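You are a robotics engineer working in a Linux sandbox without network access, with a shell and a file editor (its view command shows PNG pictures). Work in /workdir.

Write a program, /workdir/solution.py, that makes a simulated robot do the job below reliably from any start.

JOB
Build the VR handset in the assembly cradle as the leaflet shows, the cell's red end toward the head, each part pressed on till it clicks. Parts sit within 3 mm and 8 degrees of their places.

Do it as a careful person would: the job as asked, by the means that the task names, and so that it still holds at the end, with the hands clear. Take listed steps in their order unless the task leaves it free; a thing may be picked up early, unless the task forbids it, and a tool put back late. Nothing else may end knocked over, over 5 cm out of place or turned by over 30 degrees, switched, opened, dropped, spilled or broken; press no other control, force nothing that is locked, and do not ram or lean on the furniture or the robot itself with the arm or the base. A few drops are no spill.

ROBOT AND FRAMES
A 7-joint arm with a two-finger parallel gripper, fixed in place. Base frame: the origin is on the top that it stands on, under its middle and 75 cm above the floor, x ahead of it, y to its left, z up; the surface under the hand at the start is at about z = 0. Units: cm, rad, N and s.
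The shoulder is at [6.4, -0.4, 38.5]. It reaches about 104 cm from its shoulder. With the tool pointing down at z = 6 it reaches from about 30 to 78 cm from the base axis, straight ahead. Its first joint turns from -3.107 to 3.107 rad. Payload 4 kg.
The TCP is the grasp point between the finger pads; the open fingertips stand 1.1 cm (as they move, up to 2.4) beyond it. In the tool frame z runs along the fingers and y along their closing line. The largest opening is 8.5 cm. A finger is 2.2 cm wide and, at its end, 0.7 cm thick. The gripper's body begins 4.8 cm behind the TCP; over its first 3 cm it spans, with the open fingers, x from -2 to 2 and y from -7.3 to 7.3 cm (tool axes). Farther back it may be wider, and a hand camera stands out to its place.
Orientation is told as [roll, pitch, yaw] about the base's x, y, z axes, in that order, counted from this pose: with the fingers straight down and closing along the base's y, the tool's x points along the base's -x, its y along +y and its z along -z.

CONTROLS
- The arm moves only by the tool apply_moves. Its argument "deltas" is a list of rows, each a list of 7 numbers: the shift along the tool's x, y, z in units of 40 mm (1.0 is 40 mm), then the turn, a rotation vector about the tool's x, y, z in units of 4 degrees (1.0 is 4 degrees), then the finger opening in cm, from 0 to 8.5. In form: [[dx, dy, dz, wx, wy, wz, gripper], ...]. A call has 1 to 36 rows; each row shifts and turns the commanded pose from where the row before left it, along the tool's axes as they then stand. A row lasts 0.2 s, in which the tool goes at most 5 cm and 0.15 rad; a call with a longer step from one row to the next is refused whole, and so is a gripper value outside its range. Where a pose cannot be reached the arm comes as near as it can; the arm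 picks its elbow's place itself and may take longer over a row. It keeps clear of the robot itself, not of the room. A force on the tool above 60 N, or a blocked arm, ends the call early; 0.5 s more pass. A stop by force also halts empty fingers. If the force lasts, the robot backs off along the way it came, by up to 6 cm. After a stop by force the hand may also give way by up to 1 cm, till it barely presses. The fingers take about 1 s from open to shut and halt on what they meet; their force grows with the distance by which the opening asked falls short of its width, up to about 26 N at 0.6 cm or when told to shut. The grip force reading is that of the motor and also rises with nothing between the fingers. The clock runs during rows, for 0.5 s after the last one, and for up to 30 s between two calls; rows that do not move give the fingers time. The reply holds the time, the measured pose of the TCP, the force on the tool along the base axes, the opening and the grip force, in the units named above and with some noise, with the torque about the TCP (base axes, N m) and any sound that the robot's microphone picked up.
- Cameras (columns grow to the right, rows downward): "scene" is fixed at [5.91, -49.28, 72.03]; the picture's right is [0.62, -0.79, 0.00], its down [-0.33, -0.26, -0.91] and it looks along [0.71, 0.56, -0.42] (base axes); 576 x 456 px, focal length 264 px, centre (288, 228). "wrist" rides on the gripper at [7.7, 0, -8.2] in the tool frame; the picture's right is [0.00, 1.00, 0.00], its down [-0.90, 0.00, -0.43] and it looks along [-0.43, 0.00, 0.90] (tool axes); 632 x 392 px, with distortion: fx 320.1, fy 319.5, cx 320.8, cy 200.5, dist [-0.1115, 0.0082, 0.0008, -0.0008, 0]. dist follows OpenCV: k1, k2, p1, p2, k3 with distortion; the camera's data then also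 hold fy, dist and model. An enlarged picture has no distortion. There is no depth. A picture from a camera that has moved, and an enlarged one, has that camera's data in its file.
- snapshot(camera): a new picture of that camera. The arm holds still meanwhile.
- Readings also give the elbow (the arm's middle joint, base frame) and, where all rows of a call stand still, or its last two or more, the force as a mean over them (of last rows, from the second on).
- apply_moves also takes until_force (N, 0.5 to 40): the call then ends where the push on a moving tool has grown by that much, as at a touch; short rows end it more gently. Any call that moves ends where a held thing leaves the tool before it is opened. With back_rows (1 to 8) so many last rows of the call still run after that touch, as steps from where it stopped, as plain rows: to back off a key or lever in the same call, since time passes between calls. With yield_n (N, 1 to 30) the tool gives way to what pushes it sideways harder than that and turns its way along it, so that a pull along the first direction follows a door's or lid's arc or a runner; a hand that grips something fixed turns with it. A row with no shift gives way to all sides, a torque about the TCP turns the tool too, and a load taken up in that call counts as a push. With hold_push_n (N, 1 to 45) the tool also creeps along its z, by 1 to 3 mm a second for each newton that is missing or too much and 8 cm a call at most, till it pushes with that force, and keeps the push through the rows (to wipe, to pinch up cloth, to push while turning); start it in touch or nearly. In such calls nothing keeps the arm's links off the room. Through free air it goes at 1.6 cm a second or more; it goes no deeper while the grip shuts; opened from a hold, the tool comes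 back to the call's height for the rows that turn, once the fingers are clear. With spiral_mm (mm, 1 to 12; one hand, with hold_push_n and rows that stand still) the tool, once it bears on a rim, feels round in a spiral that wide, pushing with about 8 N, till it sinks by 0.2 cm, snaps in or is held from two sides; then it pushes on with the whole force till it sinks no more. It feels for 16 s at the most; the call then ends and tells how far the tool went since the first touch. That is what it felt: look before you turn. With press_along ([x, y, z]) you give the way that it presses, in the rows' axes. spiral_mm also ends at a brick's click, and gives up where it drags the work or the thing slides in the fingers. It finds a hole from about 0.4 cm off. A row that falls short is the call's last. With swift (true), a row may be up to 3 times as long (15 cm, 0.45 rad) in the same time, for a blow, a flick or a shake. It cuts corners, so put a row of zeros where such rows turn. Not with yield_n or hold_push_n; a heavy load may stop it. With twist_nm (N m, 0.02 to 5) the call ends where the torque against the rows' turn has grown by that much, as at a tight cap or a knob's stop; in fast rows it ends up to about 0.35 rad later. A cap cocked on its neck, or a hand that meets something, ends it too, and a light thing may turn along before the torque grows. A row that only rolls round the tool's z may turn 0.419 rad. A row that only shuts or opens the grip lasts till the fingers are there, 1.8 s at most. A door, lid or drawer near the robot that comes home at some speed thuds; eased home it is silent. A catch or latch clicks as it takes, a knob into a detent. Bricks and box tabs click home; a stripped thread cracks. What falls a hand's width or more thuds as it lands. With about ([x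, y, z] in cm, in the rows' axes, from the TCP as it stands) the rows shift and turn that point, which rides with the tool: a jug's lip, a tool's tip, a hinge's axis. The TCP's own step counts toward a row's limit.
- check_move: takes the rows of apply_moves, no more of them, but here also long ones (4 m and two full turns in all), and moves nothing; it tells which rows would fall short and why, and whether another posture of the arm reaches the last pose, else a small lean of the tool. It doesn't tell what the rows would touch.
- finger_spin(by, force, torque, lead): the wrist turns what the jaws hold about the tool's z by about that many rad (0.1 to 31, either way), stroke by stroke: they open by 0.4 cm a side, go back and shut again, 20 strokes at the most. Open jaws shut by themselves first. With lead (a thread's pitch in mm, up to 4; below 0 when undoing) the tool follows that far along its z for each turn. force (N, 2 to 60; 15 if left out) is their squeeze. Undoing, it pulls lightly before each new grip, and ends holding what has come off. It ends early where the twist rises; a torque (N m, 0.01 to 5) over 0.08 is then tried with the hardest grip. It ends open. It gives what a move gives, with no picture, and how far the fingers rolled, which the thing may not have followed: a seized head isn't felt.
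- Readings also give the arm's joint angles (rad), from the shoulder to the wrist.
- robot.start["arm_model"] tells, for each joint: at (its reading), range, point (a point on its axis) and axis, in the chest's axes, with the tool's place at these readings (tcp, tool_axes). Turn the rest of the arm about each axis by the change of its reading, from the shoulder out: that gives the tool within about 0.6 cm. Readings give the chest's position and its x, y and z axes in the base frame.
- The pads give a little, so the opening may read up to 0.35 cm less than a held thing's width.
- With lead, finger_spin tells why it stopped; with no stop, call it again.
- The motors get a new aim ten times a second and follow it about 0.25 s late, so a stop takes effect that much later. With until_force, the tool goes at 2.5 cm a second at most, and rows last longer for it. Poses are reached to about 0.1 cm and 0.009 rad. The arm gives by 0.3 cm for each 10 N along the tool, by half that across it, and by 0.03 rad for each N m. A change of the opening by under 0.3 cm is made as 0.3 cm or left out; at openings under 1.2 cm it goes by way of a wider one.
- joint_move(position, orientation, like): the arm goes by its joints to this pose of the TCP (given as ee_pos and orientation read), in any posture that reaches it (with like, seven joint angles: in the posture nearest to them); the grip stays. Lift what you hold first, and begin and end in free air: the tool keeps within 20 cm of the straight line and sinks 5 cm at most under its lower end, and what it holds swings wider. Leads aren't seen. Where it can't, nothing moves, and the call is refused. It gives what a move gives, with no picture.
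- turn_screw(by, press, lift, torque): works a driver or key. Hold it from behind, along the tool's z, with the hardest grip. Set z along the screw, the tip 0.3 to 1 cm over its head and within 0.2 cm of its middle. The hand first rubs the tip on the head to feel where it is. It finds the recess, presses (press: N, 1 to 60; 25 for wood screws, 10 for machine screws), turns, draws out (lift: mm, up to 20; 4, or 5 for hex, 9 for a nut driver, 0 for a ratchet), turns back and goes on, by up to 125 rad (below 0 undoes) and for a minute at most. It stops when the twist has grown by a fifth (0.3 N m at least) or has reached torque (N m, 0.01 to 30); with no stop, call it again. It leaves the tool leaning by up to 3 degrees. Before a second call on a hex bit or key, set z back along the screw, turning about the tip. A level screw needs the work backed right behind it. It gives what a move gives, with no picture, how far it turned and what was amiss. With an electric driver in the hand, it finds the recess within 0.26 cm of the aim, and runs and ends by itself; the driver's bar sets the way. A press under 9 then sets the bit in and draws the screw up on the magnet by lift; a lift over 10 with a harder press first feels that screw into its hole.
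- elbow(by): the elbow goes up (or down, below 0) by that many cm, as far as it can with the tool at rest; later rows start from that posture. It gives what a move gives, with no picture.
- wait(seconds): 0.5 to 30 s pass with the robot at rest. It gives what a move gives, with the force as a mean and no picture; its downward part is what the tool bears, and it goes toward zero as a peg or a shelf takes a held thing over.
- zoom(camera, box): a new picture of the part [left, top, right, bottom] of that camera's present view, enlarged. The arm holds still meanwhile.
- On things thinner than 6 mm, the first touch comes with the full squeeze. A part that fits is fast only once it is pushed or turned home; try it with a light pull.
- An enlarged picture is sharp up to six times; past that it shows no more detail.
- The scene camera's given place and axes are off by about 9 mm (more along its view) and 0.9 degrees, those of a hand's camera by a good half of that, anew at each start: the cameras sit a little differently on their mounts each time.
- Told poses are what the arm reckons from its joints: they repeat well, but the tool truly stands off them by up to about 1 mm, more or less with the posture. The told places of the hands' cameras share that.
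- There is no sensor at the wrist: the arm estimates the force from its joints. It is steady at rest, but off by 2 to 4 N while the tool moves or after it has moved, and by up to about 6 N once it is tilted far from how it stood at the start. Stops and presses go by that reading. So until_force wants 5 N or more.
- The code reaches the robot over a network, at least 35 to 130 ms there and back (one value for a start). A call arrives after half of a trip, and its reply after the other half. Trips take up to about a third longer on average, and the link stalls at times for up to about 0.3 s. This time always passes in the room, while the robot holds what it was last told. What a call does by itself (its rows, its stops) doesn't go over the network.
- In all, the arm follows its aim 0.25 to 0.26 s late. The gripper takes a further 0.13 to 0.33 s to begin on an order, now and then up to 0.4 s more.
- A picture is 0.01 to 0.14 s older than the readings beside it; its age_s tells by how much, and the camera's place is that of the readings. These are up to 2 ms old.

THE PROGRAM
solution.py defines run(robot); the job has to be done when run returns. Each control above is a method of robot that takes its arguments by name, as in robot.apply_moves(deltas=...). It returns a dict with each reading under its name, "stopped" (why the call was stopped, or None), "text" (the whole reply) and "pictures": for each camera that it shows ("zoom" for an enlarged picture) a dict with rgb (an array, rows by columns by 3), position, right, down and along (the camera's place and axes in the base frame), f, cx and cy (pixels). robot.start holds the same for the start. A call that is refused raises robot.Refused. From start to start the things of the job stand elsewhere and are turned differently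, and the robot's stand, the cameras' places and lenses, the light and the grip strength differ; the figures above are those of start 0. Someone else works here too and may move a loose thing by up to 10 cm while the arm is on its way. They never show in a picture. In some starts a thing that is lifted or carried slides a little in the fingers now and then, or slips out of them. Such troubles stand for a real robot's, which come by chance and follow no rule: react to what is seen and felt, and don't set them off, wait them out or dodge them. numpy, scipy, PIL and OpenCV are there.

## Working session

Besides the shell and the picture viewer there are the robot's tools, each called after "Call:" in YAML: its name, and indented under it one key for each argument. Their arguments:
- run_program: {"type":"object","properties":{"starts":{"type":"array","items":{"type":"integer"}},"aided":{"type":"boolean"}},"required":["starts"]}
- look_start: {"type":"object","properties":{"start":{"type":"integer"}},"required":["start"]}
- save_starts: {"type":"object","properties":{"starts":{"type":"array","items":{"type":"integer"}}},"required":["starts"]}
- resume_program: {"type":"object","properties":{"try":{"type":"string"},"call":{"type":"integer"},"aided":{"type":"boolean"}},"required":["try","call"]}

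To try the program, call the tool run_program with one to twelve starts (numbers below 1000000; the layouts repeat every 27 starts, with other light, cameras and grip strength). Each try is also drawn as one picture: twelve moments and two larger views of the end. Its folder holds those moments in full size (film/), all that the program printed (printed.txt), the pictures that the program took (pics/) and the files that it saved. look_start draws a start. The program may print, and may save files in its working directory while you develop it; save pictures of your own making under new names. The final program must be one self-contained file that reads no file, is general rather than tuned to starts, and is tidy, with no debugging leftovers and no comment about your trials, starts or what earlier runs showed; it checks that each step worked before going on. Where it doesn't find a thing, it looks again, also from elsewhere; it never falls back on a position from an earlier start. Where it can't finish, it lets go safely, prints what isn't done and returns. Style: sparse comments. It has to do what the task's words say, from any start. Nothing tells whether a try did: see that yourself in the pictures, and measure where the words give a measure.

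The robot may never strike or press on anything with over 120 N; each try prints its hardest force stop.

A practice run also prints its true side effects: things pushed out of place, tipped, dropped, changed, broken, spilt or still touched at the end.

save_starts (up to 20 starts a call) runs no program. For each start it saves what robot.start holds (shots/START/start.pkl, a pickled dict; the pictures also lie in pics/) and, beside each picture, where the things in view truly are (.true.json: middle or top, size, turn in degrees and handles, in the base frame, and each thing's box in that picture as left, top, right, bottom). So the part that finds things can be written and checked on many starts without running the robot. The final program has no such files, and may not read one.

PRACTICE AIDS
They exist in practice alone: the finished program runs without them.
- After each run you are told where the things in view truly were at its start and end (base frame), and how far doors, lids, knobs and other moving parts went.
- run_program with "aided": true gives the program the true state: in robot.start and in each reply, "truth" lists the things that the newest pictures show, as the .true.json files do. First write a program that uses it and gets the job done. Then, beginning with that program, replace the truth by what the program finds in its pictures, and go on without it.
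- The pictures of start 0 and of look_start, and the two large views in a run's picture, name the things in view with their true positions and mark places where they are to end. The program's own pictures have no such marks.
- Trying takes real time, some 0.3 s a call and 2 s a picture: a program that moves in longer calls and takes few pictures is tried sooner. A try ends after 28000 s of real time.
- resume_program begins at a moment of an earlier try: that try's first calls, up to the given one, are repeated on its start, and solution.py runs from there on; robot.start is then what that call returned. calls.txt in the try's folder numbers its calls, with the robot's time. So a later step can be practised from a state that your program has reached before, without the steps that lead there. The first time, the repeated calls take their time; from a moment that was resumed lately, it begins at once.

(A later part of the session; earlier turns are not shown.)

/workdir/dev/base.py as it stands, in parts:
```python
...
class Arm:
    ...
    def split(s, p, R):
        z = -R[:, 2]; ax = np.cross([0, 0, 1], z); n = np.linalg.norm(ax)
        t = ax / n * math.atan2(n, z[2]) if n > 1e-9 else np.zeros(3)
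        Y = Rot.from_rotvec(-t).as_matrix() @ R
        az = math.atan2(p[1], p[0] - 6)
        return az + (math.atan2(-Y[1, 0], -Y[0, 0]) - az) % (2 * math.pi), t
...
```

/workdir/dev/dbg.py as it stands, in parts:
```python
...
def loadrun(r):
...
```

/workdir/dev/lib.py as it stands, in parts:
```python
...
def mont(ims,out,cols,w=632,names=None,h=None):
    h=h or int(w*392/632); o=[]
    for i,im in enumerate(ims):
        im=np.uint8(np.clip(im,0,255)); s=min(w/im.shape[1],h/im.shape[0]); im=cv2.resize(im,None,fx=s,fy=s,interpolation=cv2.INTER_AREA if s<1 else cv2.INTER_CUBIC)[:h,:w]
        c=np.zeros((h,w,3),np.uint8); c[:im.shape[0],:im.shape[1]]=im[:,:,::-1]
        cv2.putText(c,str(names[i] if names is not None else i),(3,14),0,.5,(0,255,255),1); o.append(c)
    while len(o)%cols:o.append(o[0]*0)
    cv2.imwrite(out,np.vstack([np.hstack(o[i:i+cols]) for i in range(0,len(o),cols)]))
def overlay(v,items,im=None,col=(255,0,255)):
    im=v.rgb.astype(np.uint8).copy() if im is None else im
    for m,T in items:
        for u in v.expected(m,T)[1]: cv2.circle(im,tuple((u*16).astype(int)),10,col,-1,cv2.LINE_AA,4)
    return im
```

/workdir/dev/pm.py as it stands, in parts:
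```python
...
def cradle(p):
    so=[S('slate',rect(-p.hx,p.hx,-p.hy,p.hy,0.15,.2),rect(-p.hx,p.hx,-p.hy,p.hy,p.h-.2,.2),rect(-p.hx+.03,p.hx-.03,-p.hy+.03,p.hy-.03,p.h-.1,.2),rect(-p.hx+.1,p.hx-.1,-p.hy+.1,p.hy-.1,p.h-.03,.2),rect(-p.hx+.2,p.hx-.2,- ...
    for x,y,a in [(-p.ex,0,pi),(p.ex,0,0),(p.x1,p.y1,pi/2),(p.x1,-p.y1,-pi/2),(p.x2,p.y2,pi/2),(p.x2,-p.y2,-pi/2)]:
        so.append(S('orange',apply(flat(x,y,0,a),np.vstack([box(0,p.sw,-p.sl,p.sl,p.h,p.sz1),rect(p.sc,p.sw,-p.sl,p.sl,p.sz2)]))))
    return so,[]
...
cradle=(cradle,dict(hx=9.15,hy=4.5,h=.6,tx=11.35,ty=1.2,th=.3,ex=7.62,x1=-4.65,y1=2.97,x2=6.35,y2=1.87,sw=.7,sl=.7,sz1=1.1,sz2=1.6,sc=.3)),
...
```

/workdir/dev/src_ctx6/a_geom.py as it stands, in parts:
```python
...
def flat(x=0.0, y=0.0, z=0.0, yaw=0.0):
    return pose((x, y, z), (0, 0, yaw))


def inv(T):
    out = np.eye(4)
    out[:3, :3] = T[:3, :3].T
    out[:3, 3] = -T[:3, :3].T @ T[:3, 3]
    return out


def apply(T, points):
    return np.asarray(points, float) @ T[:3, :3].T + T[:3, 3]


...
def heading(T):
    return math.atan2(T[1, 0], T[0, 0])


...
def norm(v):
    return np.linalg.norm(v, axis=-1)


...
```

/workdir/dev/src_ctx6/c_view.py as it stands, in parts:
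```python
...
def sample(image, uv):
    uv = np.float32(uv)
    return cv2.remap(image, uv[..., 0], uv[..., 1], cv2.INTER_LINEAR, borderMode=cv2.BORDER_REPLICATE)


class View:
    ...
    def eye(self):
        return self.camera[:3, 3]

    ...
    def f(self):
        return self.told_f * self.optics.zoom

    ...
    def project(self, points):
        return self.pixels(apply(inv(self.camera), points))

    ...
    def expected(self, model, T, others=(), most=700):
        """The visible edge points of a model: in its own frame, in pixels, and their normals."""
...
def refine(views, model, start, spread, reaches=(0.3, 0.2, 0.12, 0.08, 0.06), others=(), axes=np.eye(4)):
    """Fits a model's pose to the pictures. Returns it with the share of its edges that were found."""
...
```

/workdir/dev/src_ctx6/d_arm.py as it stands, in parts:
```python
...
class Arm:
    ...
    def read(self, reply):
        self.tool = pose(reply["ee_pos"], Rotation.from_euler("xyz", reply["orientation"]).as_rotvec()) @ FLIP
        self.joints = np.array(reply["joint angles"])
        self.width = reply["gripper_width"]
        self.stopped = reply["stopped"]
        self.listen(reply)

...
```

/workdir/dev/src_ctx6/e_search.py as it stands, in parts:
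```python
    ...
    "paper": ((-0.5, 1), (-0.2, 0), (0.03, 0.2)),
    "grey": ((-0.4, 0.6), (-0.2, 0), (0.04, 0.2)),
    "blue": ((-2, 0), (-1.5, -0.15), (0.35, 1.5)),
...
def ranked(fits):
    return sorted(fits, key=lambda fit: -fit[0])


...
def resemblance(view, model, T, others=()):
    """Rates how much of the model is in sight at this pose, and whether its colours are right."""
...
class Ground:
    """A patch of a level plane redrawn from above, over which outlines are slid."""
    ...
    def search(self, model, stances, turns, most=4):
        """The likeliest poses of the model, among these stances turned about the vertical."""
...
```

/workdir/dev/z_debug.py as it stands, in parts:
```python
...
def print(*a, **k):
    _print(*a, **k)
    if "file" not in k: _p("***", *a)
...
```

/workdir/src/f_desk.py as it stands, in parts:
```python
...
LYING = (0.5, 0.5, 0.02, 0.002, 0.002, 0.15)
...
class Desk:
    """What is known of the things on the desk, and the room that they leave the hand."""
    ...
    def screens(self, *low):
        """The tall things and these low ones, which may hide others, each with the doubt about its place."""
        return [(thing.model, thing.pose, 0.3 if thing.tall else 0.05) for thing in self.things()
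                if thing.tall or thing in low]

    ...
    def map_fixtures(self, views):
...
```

```bash
cd /workdir && grep -v "sight\|recognise" runs/061_start65/trace.txt | cut -c1-210 | head -60
```

```text
  32 cal [ 41.46 -15.29   0.  ] y-45.1 t0.0 [-0.73  0.08  1.01  0.33 -0.25 -0.15] 1.0033
  32 map_fixtures #10 leaflet 0.69 [ 63.99 -11.87   0.02] y-44.6 t0.2
  32 map_fixtures #10 binders 0.69 [ 70.66 -44.52  -0.02] y-45.1 t0.1
  32 map_fixtures #10 stand 0.30 [59.32 -1.26  0.  ] y-45.6 t0.0
  44 look at [28.21 -0.41 10.25 -1.69  0.   -0.  ] j [-0.42  0.63 -0.01  2.4   0.03  0.1  -1.71]
  44 seat_fits #14 face plate 0.10 [ 38.18 -12.04   1.9 ] y-44.9 t0.0 d [ 0.03 -0.02 -0.    0.02  0.    0.21]
  44 seat_fits #14 face plate 0.09 [ 38.17 -12.05   2.1 ] y-44.8 t0.1 d [ 0.03 -0.04 -0.    0.06 -0.02  0.3 ]
  44 seat_fits #14 face plate 0.07 [ 38.18 -12.03   2.3 ] y-44.5 t0.0 d [ 0.02 -0.02 -0.    0.03 -0.03  0.57]
  44 seat_fits #14 face plate 0.10 [ 38.19 -12.02   2.5 ] y-44.6 t0.1 d [ 0.02 -0.    0.    0.01  0.11  0.48]
  49 look at [28.14 -0.62 11.33 -1.48  0.6   0.05] j [-1.35  0.82 -0.26  2.2  -0.56  0.57 -0.42]
  49 triangulate #15 face plate 0.95 [ 30.04 -14.36   0.13] y55.6 t2.4
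  49 MOVE lower shell fit cost 0.1 open 5.1 blockers [] held [-0.3   0.   -2.89 -0.    0.   -3.14]
  56 pick at [48.94 -0.92  6.49  1.1  -0.   -0.  ] j [-1.11  0.93 -0.29  1.7   0.45  0.57  0.72]
  56 aim_grasp #16 lower shell 0.76 [ 35.84 -39.05   0.04] y10.1 t0.1 d [-0.02 -0.07  0.04 -0.    0.01 -0.1 ]
  59 pick feel left 0.06 z2.92 F[-1.1, 0.6, 1.4] w5.12 g0.0 
  61 set_grip z2.95 F[-1.1, 0.6, 1.6] w3.6 g32.1    
  65 fit at [38.37 -0.41  6.53 -0.38  0.    0.  ] j [-0.41  0.8   0.    2.08 -0.02  0.27 -0.36]
  65 in_hand #17 lower shell 0.85 slip [ 0.03 -0.02 -0.01 -0.04  0.23 -0.05]
  68 insert feel left 0.02 z4.13 F[-1.3, 0.3, 0.4] w3.6 g32.1 
  70 insert feel left 0.39 z3.57 F[-0.1, 3.2, 1.9] w3.6 g32.2 
  71 press z3.57 F[-0.2, 3.0, 1.8] w3.6 g32.3    
  72 set_grip z3.56 F[0.1, 2.5, 1.0] w4.28 g0.0    
  74 seat_fits #18 lower shell 0.86 [ 41.4  -15.3    0.63] y-45.4 t0.2 d [-0.03 -0.04  0.03 -0.2   0.07 -0.29]
  74 *** lower shell: fitted
  74 MOVE circuit board fit cost 1.3 open 4.2 blockers [] held [-1.1   0.   -3.02  0.    0.    0.  ]
  77 pick at [28.99  0.23  6.68  0.16 -0.    0.  ] j [ 0.22  0.76  0.    2.38  0.26  0.01 -0.1 ]
  77 aim_grasp #19 circuit board 0.01 [35.11  7.13  0.  ] y-157.1 t0.0 d [-0.07 -0.21  0.    0.   -0.    0.18]
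  77 *** circuit board: the circuit board is not where it was
  80 look at [31.1   0.24 30.71  0.28  0.    0.  ] j [-0.06  0.15 -0.33  2.05  0.06  0.95  0.21]
  82 look at [22.19  0.5  30.69  0.02  0.    0.  ] j [ 0.04 -0.06 -0.42  2.27 -0.04  0.93  0.08]
  84 look at [26.36  0.19  9.92  0.33  0.01  0.  ] j [ 0.15  0.64 -0.04  2.46  0.42  0.05 -0.08]
  84 seat_fits #22 circuit board 0.00 [ 38.18 -12.     1.8 ] y-45.1 t0.0 d [0. 0. 0. 0. 0. 0.]
  84 seat_fits #22 circuit board 0.00 [ 38.18 -12.     2.  ] y-45.1 t0.0 d [0. 0. 0. 0. 0. 0.]
  84 seat_fits #22 circuit board 0.00 [ 38.18 -12.     2.2 ] y-45.1 t0.0 d [0. 0. 0. 0. 0. 0.]
  84 seat_fits #22 circuit board 0.00 [ 38.18 -12.     2.4 ] y-45.1 t0.0 d [0. 0. 0. 0. 0. 0.]
  93 go z11.11 F[-5.3, -6.3, 3.9] w4.16 g0.0   stopped in row 23: the arm was blocked (hand on something outside); the commanded pose is now the measured one 
  93 *** circuit board: stopped in row 23: the arm was blocked (hand on something outside); the commanded pose is now the measured one
  96 look at [39.21 -0.43 30.35 -1.14 -0.    0.  ] j [-0.18  0.32  0.31  1.84 -0.11  1.   -1.02]
  98 look at [50.61 -0.39 30.58 -1.18 -0.    0.01] j [-0.2   0.56  0.3   1.45 -0.17  1.17 -1.04]
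  100 look at [33.55 -0.14 30.73 -0.9  -0.    0.  ] j [-0.01  0.19  0.16  2.   -0.04  0.96 -0.85]
  103 go z10.07 F[-1.8, 1.4, 1.1] w4.2 g0.0   stopped in row 8: the force on the tool passed its limit at 60 N (the readings are from after the stop); the commanded pose is now the measured one 
  103 *** circuit board: stopped in row 8: the force on the tool passed its limit at 60 N (the readings are from after the stop); the commanded pose is now the measured one
  106 look at [39.6  -0.42 30.44 -0.62 -0.    0.  ] j [-0.29  0.32  0.17  1.83 -0.06  1.   -0.56]
  107 look at [51.09 -0.38 30.61 -0.66 -0.    0.  ] j [-0.28  0.56  0.17  1.43 -0.09  1.17 -0.58]
  110 look at [33.87 -0.13 30.68 -0.39  0.    0.  ] j [-0.12  0.2   0.02  1.99 -0.01  0.96 -0.38]
  112 look at [26.25  0.27 10.03 -0.26 -0.    0.  ] j [ 0.25  0.63 -0.01  2.46  0.14  0.05 -0.4 ]
  112 seat_fits #29 circuit board 0.00 [ 38.18 -12.     1.8 ] y-45.1 t0.0 d [0. 0. 0. 0. 0. 0.]
  112 seat_fits #29 circuit board 0.00 [ 38.18 -12.     2.  ] y-45.1 t0.0 d [0. 0. 0. 0. 0. 0.]
  112 seat_fits #29 circuit board 0.00 [ 38.18 -12.     2.2 ] y-45.1 t0.0 d [0. 0. 0. 0. 0. 0.]
  112 seat_fits #29 circuit board 0.00 [ 38.18 -12.     2.4 ] y-45.1 t0.0 d [0. 0. 0. 0. 0. 0.]
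  116 look at [29.75  0.26 10.58 -1.84  0.3  -0.07] j [-0.34  0.72 -0.37  2.37 -0.56  0.13 -0.97]
  116 triangulate #30 circuit board 0.83 [35.06  6.92  0.04] y-157.0 t0.0
  116 MOVE circuit board fit cost 1.3 open 4.2 blockers [] held [-1.1  -0.   -3.02  0.    0.    0.  ]
  122 go z9.82 F[-2.0, -5.4, 5.1] w4.2 g0.1   stopped in row 13: the force on the tool passed its limit at 60 N (the readings are from after the stop); the commanded pose is now the measured one 
  122 *** circuit board: stopped in row 13: the force on the tool passed its limit at 60 N (the readings are from after the stop); the commanded pose is now the measured one
  122 MOVE circuit board fit cost 2.0 open 4.2 blockers [] held [-1.49  0.   -2.96 -0.    0.2  -0.  ]
  124 go z9.89 F[-0.9, -0.5, 0.2] w4.2 g0.0   stopped in row 7: the force on the tool passed its limit at 66 N (the readings are from after the stop); the commanded pose is now the measured one 
  124 *** circuit board: stopped in row 7: the force on the tool passed its limit at 66 N (the readings are from after the stop); the commanded pose is now the measured one
  124 MOVE circuit board fit cost 5.3 open 4.2 blockers [] held [-1.1  -0.   -3.02  0.    0.    0.  ]
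  125 go z9.68 F[-2.5, -1.2, 1.7] w4.2 g0.1   stopped in row 2: the force on the tool passed its limit at 60 N (the readings are from after the stop); the commanded pose is now the measured one 
```

View /workdir/runs/061_start65/film.png

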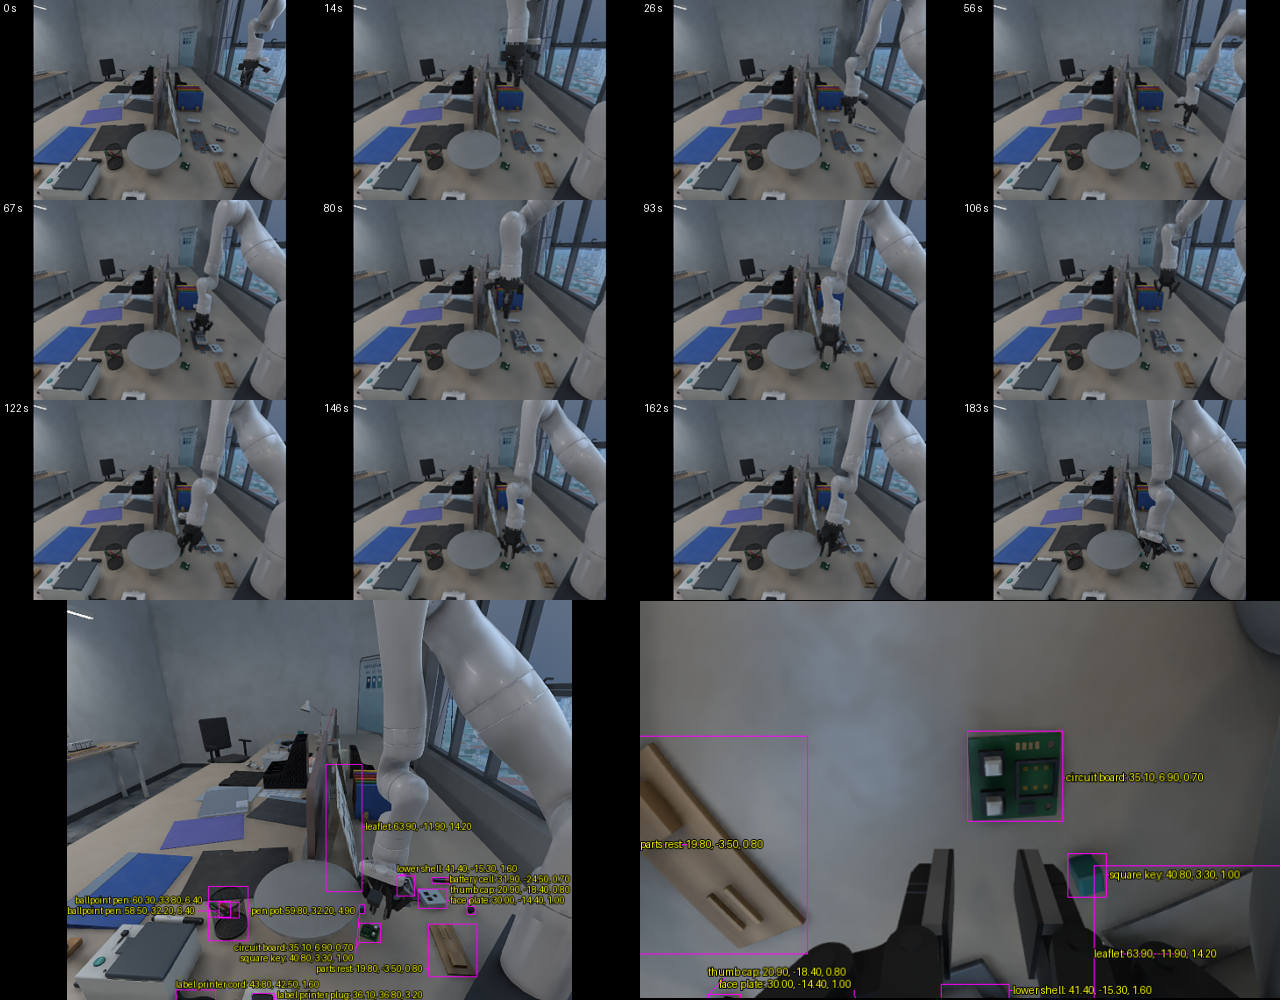

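```bash
cd /workdir && cat dev/dbg.py dev/lib.py; rm -f view/a.png; python3 dev/dbg.py 3 520 061_65:2r,3r,4r,8r,9r,10r; for d in runs/0[2-6]*_start*/trace.txt; do echo $d $(grep map_fixtures $d | awk '{print $4, $5}'); done 2>/dev/null | grep leaflet
```

```text
exec(open('/workdir/dev/lib.py').read())
class Opt: pass
DESK = Desk()
MODELS = {t.name: t.model for t in (DESK.cradle, DESK.rest, *DESK.fixtures, *DESK.parts)}
PARTS = {t.name: t for t in DESK.parts}
def rundir(r):
    g = sorted(glob.glob(f'/workdir/runs/*_start{r}')) if '_' not in str(r) else glob.glob(f'/workdir/runs/{r.split("_")[0]}*_start{r.split("_")[1]}')
    return g[-1]
def loadrun(r):
    LOG, told, mount, zoom, desk, cradle = pickle.load(open(rundir(r) + '/dbg.pkl', 'rb'))
    o = Opt(); o.told, o.mount, o.zoom, o.desk = told, mount, zoom, desk
    vs = []
    for L in LOG:
        v = View(dict(rgb=cv2.imdecode(L['jpg'], 1), f=L['f'], cx=L['cx'], cy=L['cy']), L['tool'], o)
        v.blockers.append((finger_model(round(L['width'], 1)), L['tool'], 0.08))
        v.tag, v.fits, v.width, v.t = L['tag'], L['fits'], L['width'], L['t']; vs.append(v)
    return vs, o, cradle
if __name__ == '__main__':
    # dbg.py cols width run:n,n,n ...   (n followed by r: raw)
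    ims, names = [], []
    for a in sys.argv[3:]:
        r, ns = a.split(':'); vs, o, C = loadrun(r)
        for n in ns.split(','):
            v = vs[int(n.rstrip('r'))]; im = np.uint8(v.rgb).copy()
            if not n.endswith('r'):
                fits = [f for f in v.fits if f[0] in MODELS and f[2] is not None][-2:]
                for (name, rating, T), col in zip(fits[::-1], ((255, 0, 255), (0, 255, 0))):
                    overlay(v, [(MODELS[name], T)], im, col)
            ims.append(im); names.append(f'{r}#{n} {v.tag} t{v.t:.0f}')
    mont(ims, '/workdir/view/a.png', int(sys.argv[1]), int(sys.argv[2]), names)
import glob, pickle, time, sys, json
for f in sorted(glob.glob('/workdir/src/[a-z]_*.py')): exec(compile(open(f).read(), f, 'exec'))
np.set_printoptions(suppress=True, precision=2, linewidth=170)
NOM = pose((7.66, 0, -8.18), (0, -math.asin(0.4295), 0)) @ flat(yaw=pi / 2)
def mont(ims,out,cols,w=632,names=None,h=None):
    h=h or int(w*392/632); o=[]
    for i,im in enumerate(ims):
        im=np.uint8(np.clip(im,0,255)); s=min(w/im.shape[1],h/im.shape[0]); im=cv2.resize(im,None,fx=s,fy=s,interpolation=cv2.INTER_AREA if s<1 else cv2.INTER_CUBIC)[:h,:w]
        c=np.zeros((h,w,3),np.uint8); c[:im.shape[0],:im.shape[1]]=im[:,:,::-1]
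        cv2.putText(c,str(names[i] if names is not None else i),(3,14),0,.5,(0,255,255),1); o.append(c)
    while len(o)%cols:o.append(o[0]*0)
    cv2.imwrite(out,np.vstack([np.hstack(o[i:i+cols]) for i in range(0,len(o),cols)]))
def overlay(v,items,im=None,col=(255,0,255)):
    im=v.rgb.astype(np.uint8).copy() if im is None else im
    for m,T in items:
        for u in v.expected(m,T)[1]: cv2.circle(im,tuple((u*16).astype(int)),10,col,-1,cv2.LINE_AA,4)
    return im
runs/022_start55/trace.txt leaflet 0.69 binders 0.68 stand 0.51
runs/023_start54/trace.txt leaflet 0.65 binders 0.70 stand 0.48
runs/023_start56/trace.txt leaflet 0.69 binders 0.70 stand 0.63
runs/023_start57/trace.txt leaflet 0.69 binders 0.67 stand 0.58
runs/023_start58/trace.txt leaflet 0.64 binders 0.60 stand 0.56
runs/023_start59/trace.txt leaflet 0.66 binders 0.75 stand 0.59
runs/023_start60/trace.txt leaflet 0.64 binders 0.52 stand 0.39
runs/023_start61/trace.txt leaflet 0.68 binders 0.73 stand 0.58
runs/023_start62/trace.txt leaflet 0.70 binders 0.73 stand 0.60
runs/023_start63/trace.txt leaflet 0.68 binders 0.68 stand 0.52
runs/023_start65/trace.txt leaflet 0.73 binders 0.64 stand 0.48
runs/023_start66/trace.txt leaflet 0.68 binders 0.71 stand 0.59
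runs/023_start67/trace.txt leaflet 0.70 binders 0.63 stand 0.45
runs/025_start55/trace.txt leaflet 0.68 binders 0.68 stand 0.52
runs/025_start60/trace.txt leaflet 0.64 binders 0.54 stand 0.41
runs/026_start68/trace.txt leaflet 0.63 binders 0.74 stand 0.52
runs/026_start69/trace.txt leaflet 0.67 binders 0.72 stand 0.49
runs/026_start70/trace.txt leaflet 0.67 binders 0.66 stand 0.56
runs/026_start71/trace.txt leaflet 0.69 binders 0.70 stand 0.49
runs/026_start72/trace.txt leaflet 0.67 binders 0.73 stand 0.58
runs/026_start73/trace.txt leaflet 0.70 binders 0.68 stand 0.50
runs/026_start76/trace.txt leaflet 0.68 binders 0.68 stand 0.47
runs/026_start77/trace.txt leaflet 0.70 binders 0.71 stand 0.57
runs/026_start78/trace.txt leaflet 0.67 binders 0.74 stand 0.55
runs/026_start79/trace.txt leaflet 0.69 binders 0.75 stand 0.57
runs/026_start80/trace.txt leaflet 0.73 binders 0.74 stand 0.48
runs/026_start91/trace.txt leaflet 0.70 binders 0.64 stand 0.54
runs/030_start54/trace.txt leaflet 0.71 binders 0.73 stand 0.54
runs/030_start58/trace.txt leaflet 0.70 binders 0.74 stand 0.54
runs/030_start65/trace.txt leaflet 0.73 binders 0.69 stand 0.58
runs/030_start68/trace.txt leaflet 0.76 binders 0.72 stand 0.60
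runs/030_start79/trace.txt leaflet 0.69 binders 0.72 stand 0.60
runs/030_start80/trace.txt leaflet 0.72 binders 0.73 stand 0.52
runs/034_start54/trace.txt leaflet 0.66 binders 0.71 stand 0.53
runs/034_start80/trace.txt leaflet 0.77 binders 0.73 stand 0.56
runs/061_start14/trace.txt leaflet 0.69 binders 0.72 stand 0.57
runs/061_start20/trace.txt leaflet 0.70 binders 0.64 stand 0.53
runs/061_start21/trace.txt leaflet 0.67 binders 0.70 stand 0.57
runs/061_start41/trace.txt leaflet 0.72 binders 0.78 stand 0.59
runs/061_start52/trace.txt leaflet 0.65 binders 0.63 stand 0.56
runs/061_start58/trace.txt leaflet 0.65 binders 0.72 stand 0.58
runs/061_start65/trace.txt leaflet 0.69 binders 0.69 stand 0.30
runs/061_start68/trace.txt leaflet 0.69 binders 0.73 stand 0.61
runs/061_start79/trace.txt leaflet 0.71 binders 0.73 stand 0.57
```

View /workdir/view/a.png

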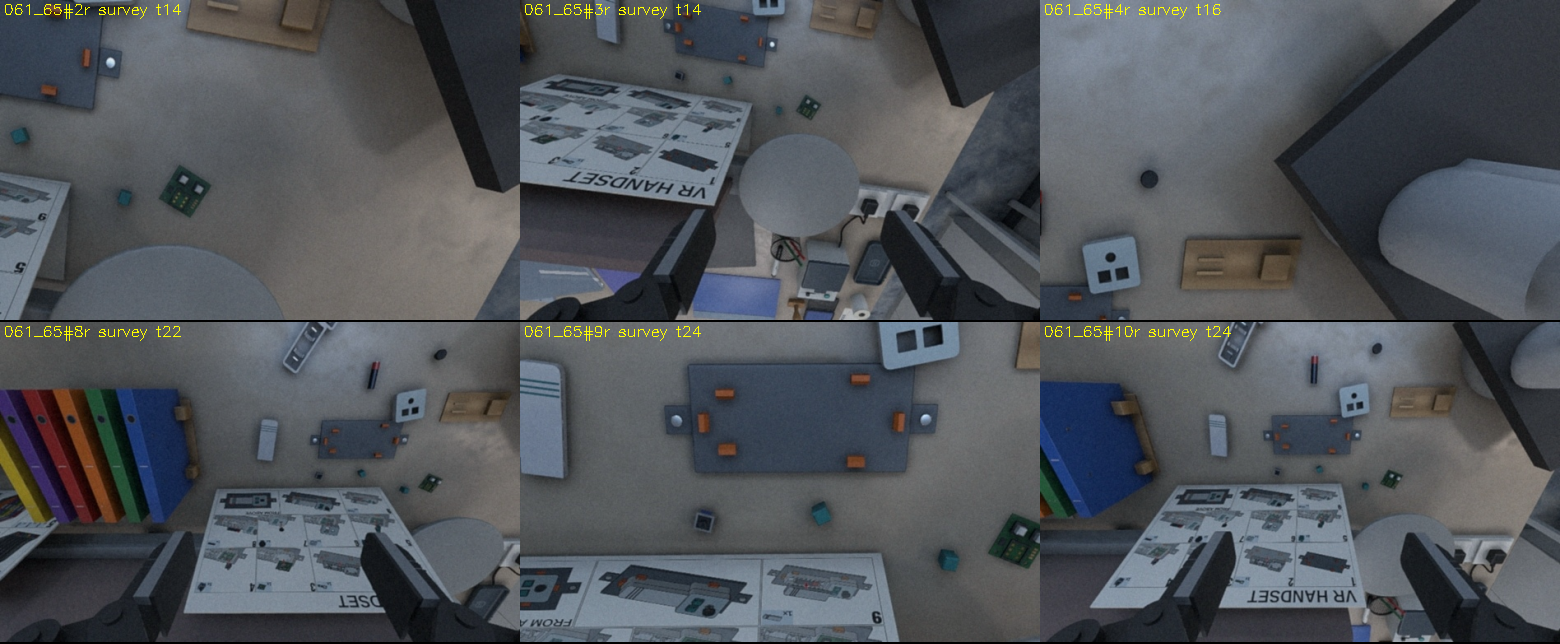

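```bash
cd /workdir && cat > dev/t20.py <<'EOF'
exec(open('/workdir/dev/dbg.py').read().split("if __name__")[0])
vs,o,C = loadrun(sys.argv[1])
i0 = [i for i,v in enumerate(vs) if v.tag=='survey'][0]
wide=[vs[i0+k] for k in (1,6,8)]
d=Desk(); d.cradle.pose=C
d.map_fixtures(wide)
print([(t.name, t.pose is not None and (inv(C)@t.pose)[:3,3]) for t in d.fixtures])
st=d.fixtures[2]; st.pose=None; d.backdrop.pose=None
others=d.screens(); h=st.model.points[:,2].min()
for view, aside in itertools.product(wide,(-22,0,22)):
    tile = C @ flat(apply(inv(C), view.eye)[0] + aside, 10)
    g=Ground(view,tile,(24,30),others,h)
    print(aside,[(round(s,2),(inv(C)@T)[:3,3]) for s,T in g.search(st.model,[np.eye(4)],[0],3)])
T0=C@flat(-20.2,26.4)
T,s=refine(wide,st.model,T0,(2,2,*LYING[2:]),(2,1.5,1,.6,.4,.25),others)
print(s,(inv(C)@T)[:3,3],[resemblance(v,st.model,T,others) for v in wide])
for v in wide:
    sk=st.model.skin['grey']; uv=v.project(apply(T,sk[sk[:,2]>11.9])); rgb=sample(v.smooth,uv[None])[0]
    r,g,b=np.log((rgb+6)/(o.desk+6)).T; print(np.percentile(g,[20,50,80]),np.percentile(r-g,[20,50,80]),np.percentile(b-g,[20,50,80]))
print(o.desk)
EOF
python3 dev/t20.py 061_65; python3 dev/t20.py 023_60
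```

```text
[('leaflet', array([13.47, 18.38,  0.02])), ('binders', array([41.3 ,  0.05, -0.02])), ('stand', False)]
-22 [(np.float32(0.11), array([-44.,  33.,  -0.])), (np.float32(0.1), array([-20.4,  26.2,  -0. ])), (np.float32(0.09), array([-56.4,  11.4,  -0. ]))]
0 [(np.float32(0.17), array([-20. ,  26.2,  -0. ])), (np.float32(0.11), array([ 6. , 24.6, -0. ])), (np.float32(0.1), array([ 2.8, 22.2, -0. ]))]
22 [(np.float32(0.13), array([ 6. , 24.6, -0. ])), (np.float32(0.13), array([ 3.2, 21.8, -0. ])), (np.float32(0.13), array([ 3.2, 19.8, -0. ]))]
-22 [(np.float32(0.16), array([ 5.56, 19.  , -0.  ])), (np.float32(0.16), array([15.56, 19.  , -0.  ])), (np.float32(0.13), array([11.16, 19.  , -0.  ]))]
0 [(np.float32(0.21), array([21.96, 18.6 , -0.  ])), (np.float32(0.18), array([18.36, 19.4 , -0.  ])), (np.float32(0.16), array([15.96, 19.  , -0.  ]))]
22 [(np.float32(0.14), array([22.76, 19.  , -0.  ])), (np.float32(0.11), array([25.96, 23.8 , -0.  ])), (np.float32(0.11), array([29.56, 18.6 , -0.  ]))]
-22 [(np.float32(0.14), array([-42.79, -12.2 ,  -0.  ])), (np.float32(0.13), array([-20.39,  26.2 ,  -0.  ])), (np.float32(0.1), array([-33.19, -18.6 ,  -0.  ]))]
0 [(np.float32(0.2), array([ 3.21, 19.4 , -0.  ])), (np.float32(0.17), array([14.41, 19.4 , -0.  ]))]
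22 [(np.float32(0.14), array([15.21, 19.4 , -0.  ])), (np.float32(0.14), array([24.81, 23.8 , -0.  ])), (np.float32(0.14), array([20.01, 19.  , -0.  ]))]
0.6638073169183211 [-20.24  26.5    0.01] [np.float64(0.31962889432907104), np.float64(0.3592602610588074), np.float64(0.3975454866886139)]
[-0.03 -0.    0.07] [-0.02  0.    0.01] [-0.01 -0.01  0.01]
[-0.18 -0.03 -0.  ] [-0.05 -0.01  0.  ] [-0.01  0.    0.05]
[-1.06  0.04  0.1 ] [-0.04 -0.01  0.01] [-0.01  0.    0.04]
[ 95.27 101.46 109.68]
[('leaflet', array([16.38, 18.18, -0.01])), ('binders', array([41.35,  0.09,  0.01])), ('stand', array([-19.85,  26.68,  -0.  ]))]
-22 [(np.float32(0.15), array([-65.67,  19.8 ,  -0.  ])), (np.float32(0.13), array([-65.27,  16.2 ,  -0.  ])), (np.float32(0.12), array([-48.47,  32.2 ,  -0.  ]))]
0 [(np.float32(0.47), array([-20.07,  26.2 ,  -0.  ])), (np.float32(0.1), array([-40.87,  33.8 ,  -0.  ])), (np.float32(0.09), array([-44.07,  32.6 ,  -0.  ]))]
22 [(np.float32(0.55), array([-20.07,  26.2 ,  -0.  ])), (np.float32(0.11), array([ 1.93, 15.8 , -0.  ])), (np.float32(0.09), array([ 4.33, 21.4 , -0.  ]))]
-22 [(np.float32(0.17), array([18.73, 18.2 , -0.  ])), (np.float32(0.16), array([ 6.73, 19.4 , -0.  ])), (np.float32(0.15), array([14.73, 19.8 , -0.  ]))]
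0 [(np.float32(0.24), array([25.13, 18.2 , -0.  ])), (np.float32(0.19), array([29.93, 18.6 , -0.  ])), (np.float32(0.19), array([21.13, 19.4 , -0.  ]))]
22 [(np.float32(0.15), array([30.33, 19.  , -0.  ])), (np.float32(0.13), array([25.93, 19.4 , -0.  ])), (np.float32(0.13), array([29.13, 23.8 , -0.  ]))]
-22 [(np.float32(0.45), array([-20.2,  26.2,  -0. ])), (np.float32(0.12), array([ 0.6, 14.2, -0. ])), (np.float32(0.11), array([ 3. , 19.8, -0. ]))]
0 [(np.float32(0.34), array([-20.2,  26.2,  -0. ])), (np.float32(0.23), array([ 6.2, 19.4, -0. ])), (np.float32(0.21), array([17.4, 19.4, -0. ]))]
22 [(np.float32(0.17), array([24.6, 19.8, -0. ])), (np.float32(0.16), array([17.8, 19.4, -0. ])), (np.float32(0.15), array([27.4, 23.8, -0. ]))]
0.3923861450588431 [-19.86  26.68   0.  ] [np.float64(1.0), np.float64(1.0), np.float64(1.0)]
[-0.22 -0.2  -0.19] [-0.04 -0.03 -0.01] [0.02 0.04 0.04]
[-0.29 -0.24 -0.21] [-0.05 -0.04 -0.03] [0.03 0.04 0.05]
[-0.9  -0.25 -0.2 ] [-0.05 -0.04 -0.02] [0.03 0.04 0.06]
[148.41 161.62 165.26]
```

```bash
cd /workdir && cat > dev/t21.py <<'EOF'
exec(open('/workdir/dev/dbg.py').read().split("if __name__")[0])
import os
def job(r):
    try: vs,o,C = loadrun(r)
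    except Exception as e: return
    i0 = [i for i,v in enumerate(vs) if v.tag=='survey'][0]
    wide=[vs[i0+k] for k in (1,6,8)]
    d=Desk(); d.cradle.pose=C
    out=[]
    global best_fit
    bf=best_fit
    def spy(views,model,starts,*a,**k):
        fits=ranked(bf(views,model,[s],*a,**k) for s in starts)
        other=[f for f in fits if norm(f[1][:2,3]-fits[0][1][:2,3])>3]
        out.append(f"{fits[0][0]:.2f} {(inv(C)@fits[0][1])[:2,3]} n{sum(norm(f[1][:2,3]-fits[0][1][:2,3])<.5 for f in fits)} / {other[0][0]:.2f}")
        return fits[0]
    best_fit=spy
    d.map_fixtures(wide); best_fit=bf
    print(r,*out,sep=' | ',flush=True)
rs=sys.argv[1:] or [os.path.basename(os.path.dirname(p)).replace('start','') for p in sorted(glob.glob('runs/*/dbg.pkl'))]
import multiprocessing as mp
cv2.setNumThreads(1)
with mp.Pool(2) as p: p.map(job,rs,1)
EOF
sed -i 's/"grey": ((-0.4, 0.6), (-0.2, 0), (0.04, 0.2)),/"grey": ((-0.5, 0.6), (-0.2, 0.04), (-0.04, 0.2)),/' src/e_search.py; time python3 dev/t21.py
```

```text
022_55 | 0.69 [17.6  17.25] n8 / 0.27 | 0.66 [41.34 -0.03] n4 / 0.18 | 0.50 [-20.13  26.4 ] n6 / 0.28
023_54 | 0.65 [17.65 17.74] n6 / 0.45 | 0.69 [41.43 -0.01] n3 / 0.15 | 0.46 [-20.19  26.77] n5 / 0.29
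023_56 | 0.69 [17.09 18.2 ] n8 / 0.32 | 0.70 [41.28  0.  ] n5 / 0.09 | 0.60 [-20.15  26.34] n5 / 0.30
023_57 | 0.69 [14.16 17.8 ] n7 / 0.50 | 0.67 [41.25 -0.07] n4 / 0.04 | 0.56 [-20.15  26.33] n6 / 0.29
023_59 | 0.66 [10.7  15.96] n7 / 0.51 | 0.74 [41.32 -0.05] n3 / 0.09 | 0.61 [-20.1  26.7] n6 / 0.32
023_58 | 0.64 [17.62 17.7 ] n7 / 0.40 | 0.59 [41.39  0.02] n4 / 0.21 | 0.55 [-20.23  26.6 ] n5 / 0.31
023_60 | 0.64 [16.38 18.18] n7 / 0.51 | 0.50 [41.35  0.09] n4 / 0.13 | 0.39 [-19.85  26.68] n4 / 0.26
023_61 | 0.68 [17.25 18.09] n5 / 0.49 | 0.74 [41.36 -0.01] n4 / 0.07 | 0.56 [-20.12  26.4 ] n6 / 0.34
023_62 | 0.70 [13.94 17.9 ] n9 / 0.50 | 0.72 [41.35 -0.03] n5 / 0.06 | 0.59 [-20.2   26.52] n6 / 0.28
023_63 | 0.68 [16.93 17.47] n6 / 0.50 | 0.67 [41.27 -0.12] n3 / 0.14 | 0.49 [-20.19  26.47] n6 / 0.33
023_65 | 0.73 [13.41 18.38] n7 / 0.57 | 0.62 [41.2   0.03] n4 / 0.09 | 0.63 [-20.26  26.48] n5 / 0.28
023_66 | 0.68 [17.35 18.24] n7 / 0.43 | 0.71 [41.32 -0.  ] n4 / 0.07 | 0.55 [-20.16  26.39] n5 / 0.29
023_67 | 0.69 [55.8  32.91] n1 / 0.66 | 0.62 [41.29 -0.06] n6 / 0.05 | 0.44 [-20.23  26.52] n3 / 0.27
025_55 | 0.68 [17.59 17.29] n8 / 0.41 | 0.67 [41.31 -0.  ] n4 / 0.05 | 0.51 [-20.13  26.37] n5 / 0.33
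025_60 | 0.64 [16.36 18.18] n7 / 0.53 | 0.51 [41.37  0.1 ] n4 / 0.13 | 0.40 [-19.89  26.59] n4 / 0.27
026_68 | 0.63 [13.6  14.78] n6 / 0.43 | 0.74 [41.38  0.03] n5 / 0.11 | 0.45 [-20.21  26.51] n5 / 0.31
026_69 | 0.67 [17.01 17.51] n7 / 0.50 | 0.71 [41.36  0.02] n6 / 0.11 | 0.49 [-20.19  26.59] n6 / 0.28
026_70 | 0.67 [17.27 18.16] n6 / 0.47 | 0.67 [41.32 -0.02] n4 / 0.03 | 0.54 [-20.18  26.45] n5 / 0.29
026_71 | 0.69 [12.45 17.88] n10 / 0.49 | 0.69 [41.41  0.03] n4 / 0.04 | 0.46 [-20.14  26.38] n6 / 0.29
026_72 | 0.67 [16.04 18.31] n5 / 0.53 | 0.71 [41.28  0.03] n4 / 0.12 | 0.55 [-20.15  26.4 ] n4 / 0.30
026_73 | 0.70 [15.77 17.15] n6 / 0.44 | 0.67 [41.36  0.04] n3 / 0.12 | 0.49 [-20.24  26.64] n5 / 0.28
026_76 | 0.68 [ 9.46 17.98] n7 / 0.47 | 0.68 [41.37 -0.01] n4 / 0.10 | 0.46 [-20.25  26.72] n4 / 0.31
026_77 | 0.69 [14.47 17.8 ] n8 / 0.48 | 0.71 [41.28 -0.06] n4 / 0.03 | 0.54 [-20.14  26.37] n6 / 0.28
026_78 | 0.67 [13.96 14.53] n7 / 0.51 | 0.74 [41.38 -0.02] n4 / 0.11 | 0.51 [-20.16  26.4 ] n4 / 0.26
026_79 | 0.69 [ 5.09 17.22] n10 / 0.57 | 0.74 [41.36 -0.02] n6 / 0.11 | 0.59 [-20.34  26.77] n2 / 0.36
026_80 | 0.74 [11.9  18.84] n8 / 0.59 | 0.72 [41.25 -0.06] n3 / 0.24 | 0.54 [-20.23  26.61] n6 / 0.29
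026_91 | 0.70 [10.61 15.26] n7 / 0.44 | 0.59 [41.28  0.  ] n4 / 0.20 | 0.53 [-20.32  26.76] n4 / 0.37
030_54 | 0.71 [17.53 17.66] n7 / 0.45 | 0.71 [41.33 -0.05] n4 / 0.15 | 0.51 [-20.16  26.47] n5 / 0.31
030_58 | 0.70 [17.62 17.7 ] n5 / 0.42 | 0.73 [41.36 -0.  ] n4 / 0.20 | 0.52 [-20.2   26.57] n5 / 0.31
030_65 | 0.73 [13.42 18.38] n5 / 0.55 | 0.67 [41.28  0.1 ] n4 / 0.14 | 0.64 [-20.28  26.48] n6 / 0.30
030_68 | 0.76 [13.51 14.77] n8 / 0.48 | 0.71 [41.23  0.05] n5 / 0.13 | 0.56 [-20.16  26.39] n6 / 0.28
030_79 | 0.69 [ 5.02 17.22] n11 / 0.66 | 0.72 [41.38 -0.06] n6 / 0.13 | 0.61 [-20.31  26.78] n3 / 0.37
030_80 | 0.72 [11.79 18.8 ] n8 / 0.53 | 0.72 [41.25 -0.03] n4 / 0.11 | 0.50 [-20.29  26.36] n6 / 0.30
034_54 | 0.66 [17.55 17.75] n6 / 0.45 | 0.70 [41.37  0.  ] n3 / 0.15 | 0.51 [-20.18  26.62] n5 / 0.28
034_80 | 0.77 [11.86 18.83] n8 / 0.49 | 0.72 [41.22 -0.  ] n3 / 0.23 | 0.53 [-20.24  26.38] n6 / 0.29
061_14 | 0.69 [13.62 14.78] n8 / 0.47 | 0.71 [41.37  0.  ] n4 / 0.15 | 0.58 [-20.16  26.67] n5 / 0.27
061_20 | 0.70 [16.55 17.53] n6 / 0.45 | 0.63 [41.24 -0.04] n4 / 0.05 | 0.50 [-20.15  26.36] n5 / 0.30
061_21 | 0.67 [16.95 17.52] n6 / 0.49 | 0.70 [41.31 -0.06] n3 / 0.16 | 0.55 [-20.16  26.49] n5 / 0.29
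061_41 | 0.72 [13.57 14.77] n7 / 0.46 | 0.77 [41.32 -0.01] n4 / 0.17 | 0.56 [-20.24  26.48] n6 / 0.31
061_52 | 0.65 [ 5.12 17.13] n10 / 0.63 | 0.63 [41.31 -0.17] n6 / 0.07 | 0.57 [-20.26  26.82] n2 / 0.29
061_58 | 0.67 [17.43 17.75] n7 / 0.43 | 0.71 [41.45 -0.01] n4 / 0.20 | 0.56 [-20.23  26.59] n5 / 0.32
061_65 | 0.69 [13.47 18.38] n8 / 0.50 | 0.67 [41.3   0.05] n5 / 0.06 | 0.66 [-20.24  26.5 ] n5 / 0.30
061_68 | 0.69 [13.53 14.7 ] n10 / 0.46 | 0.73 [41.34  0.01] n5 / 0.13 | 0.57 [-20.16  26.41] n5 / 0.32
061_79 | 0.71 [ 5.12 17.2 ] n10 / 0.67 | 0.73 [41.36 -0.06] n5 / 0.12 | 0.58 [-20.36  26.76] n2 / 0.38multiprocessing.pool.RemoteTraceback: 
"""
Traceback (most recent call last):
  File "/workdir/dev/t21.py", line 6, in job
    i0 = [i for i,v in enumerate(vs) if v.tag=='survey'][0]
         ~~~~~~~~~~~~~~~~~~~~~~~~~~~~~~~~~~~~~~~~~~~~~~~^^^
IndexError: list index out of range
"""

The above exception was the direct cause of the following exception:

Traceback (most recent call last):
  File "/workdir/dev/t21.py", line 23, in <module>
    with mp.Pool(2) as p: p.map(job,rs,1)
                          ~~~~~^^^^^^^^^^
IndexError: list index out of range

real	1m45.052s
user	3m21.947s
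sys	0m4.578s
```

```bash
cd /workdir && grep -n '"grey"' src/e_search.py && cat > dev/t22.py <<'EOF'
exec(open('/workdir/dev/dbg.py').read().split("if __name__")[0])
ims=[]
for r in sys.argv[1:]:
    vs,o,C = loadrun(r)
    i0 = [i for i,v in enumerate(vs) if v.tag=='survey'][0]
    wide=[vs[i0+k] for k in (1,6,8)]
    d=Desk(); d.cradle.pose=C
    bf=best_fit; draw=[]
    def spy(views,model,starts,*a,**k):
        fits=ranked(bf(views,model,[s],*a,**k) for s in starts); kept=[]
        for f in fits:
            if all(norm(f[1][:2,3]-g[1][:2,3])>1 for g in kept): kept.append(f)
        for f in kept[:3]: print(r, f"{f[0]:.2f} {(inv(C)@f[1])[:2,3]} {math.degrees(heading(inv(C)@f[1])):.0f}", [len(v.expected(model,f[1],a[2],most=9999)[0]) for v in views], sum(norm(g[1][:2,3]-f[1][:2,3])<.5 for g in fits))
        draw.append((model,kept[0][1],kept[1][1]))
        return fits[0]
    best_fit=spy; d.map_fixtures(wide); best_fit=bf
    for v in wide:
        im=overlay(v,[(m,a) for m,a,b in draw]); ims.append(overlay(v,[(m,b) for m,a,b in draw[::2]],im,(0,255,0)))
mont(ims,'view/a.png',3,500)
EOF
rm -f view/a.png; python3 dev/t22.py 023_67 061_79 023_60
```

```text
19:    "grey": ((-0.5, 0.6), (-0.2, 0.04), (-0.04, 0.2)),
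023_67 0.69 [55.8  32.91] 0 [0, 267, 150] 1
023_67 0.66 [ 8.6  15.86] -0 [335, 367, 350] 9
023_67 0.44 [14.36 15.88] -0 [312, 336, 368] 1
023_67 0.62 [41.29 -0.06] -0 [0, 525, 437] 6
023_67 0.05 [-7.19 21.46] -10 [519, 135, 222] 1
023_67 0.04 [-6.46 25.14] -11 [500, 116, 225] 1
023_67 0.44 [-20.23  26.52] -1 [239, 148, 236] 3
023_67 0.27 [ 7.6  18.73] -0 [270, 237, 243] 1
023_67 0.25 [ 6.2  20.31] -2 [274, 235, 247] 1
061_79 0.71 [ 5.12 17.2 ] 2 [332, 356, 338] 10
061_79 0.67 [50.14 32.93] -0 [48, 246, 123] 1
061_79 0.60 [51.08 38.31] 0 [44, 204, 113] 1
061_79 0.73 [41.36 -0.06] -0 [0, 525, 435] 5
061_79 0.46 [41.36  2.26] -0 [0, 517, 487] 1
061_79 0.12 [-45.36  39.14] -8 [216, 53, 104] 1
061_79 0.58 [-20.36  26.76] 2 [165, 94, 94] 2
061_79 0.38 [-4.25 19.23] -1 [161, 127, 135] 2
061_79 0.31 [14.44 19.73] 3 [101, 137, 127] 1
023_60 0.64 [16.38 18.18] 1 [259, 371, 370] 7
023_60 0.51 [19.65 18.26] 1 [150, 337, 358] 1
023_60 0.48 [14.76 18.19] 1 [287, 366, 370] 1
023_60 0.50 [41.35  0.09] -1 [325, 474, 426] 4
023_60 0.13 [43.85  1.89] -6 [317, 524, 437] 1
023_60 0.09 [-47.1  39.4] 6 [246, 19, 57] 1
023_60 0.39 [-19.85  26.68] -1 [266, 149, 207] 4
023_60 0.26 [25.32 18.88] 2 [84, 152, 136] 1
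023_60 0.24 [ 6.74 19.74] -2 [195, 132, 154] 1
```

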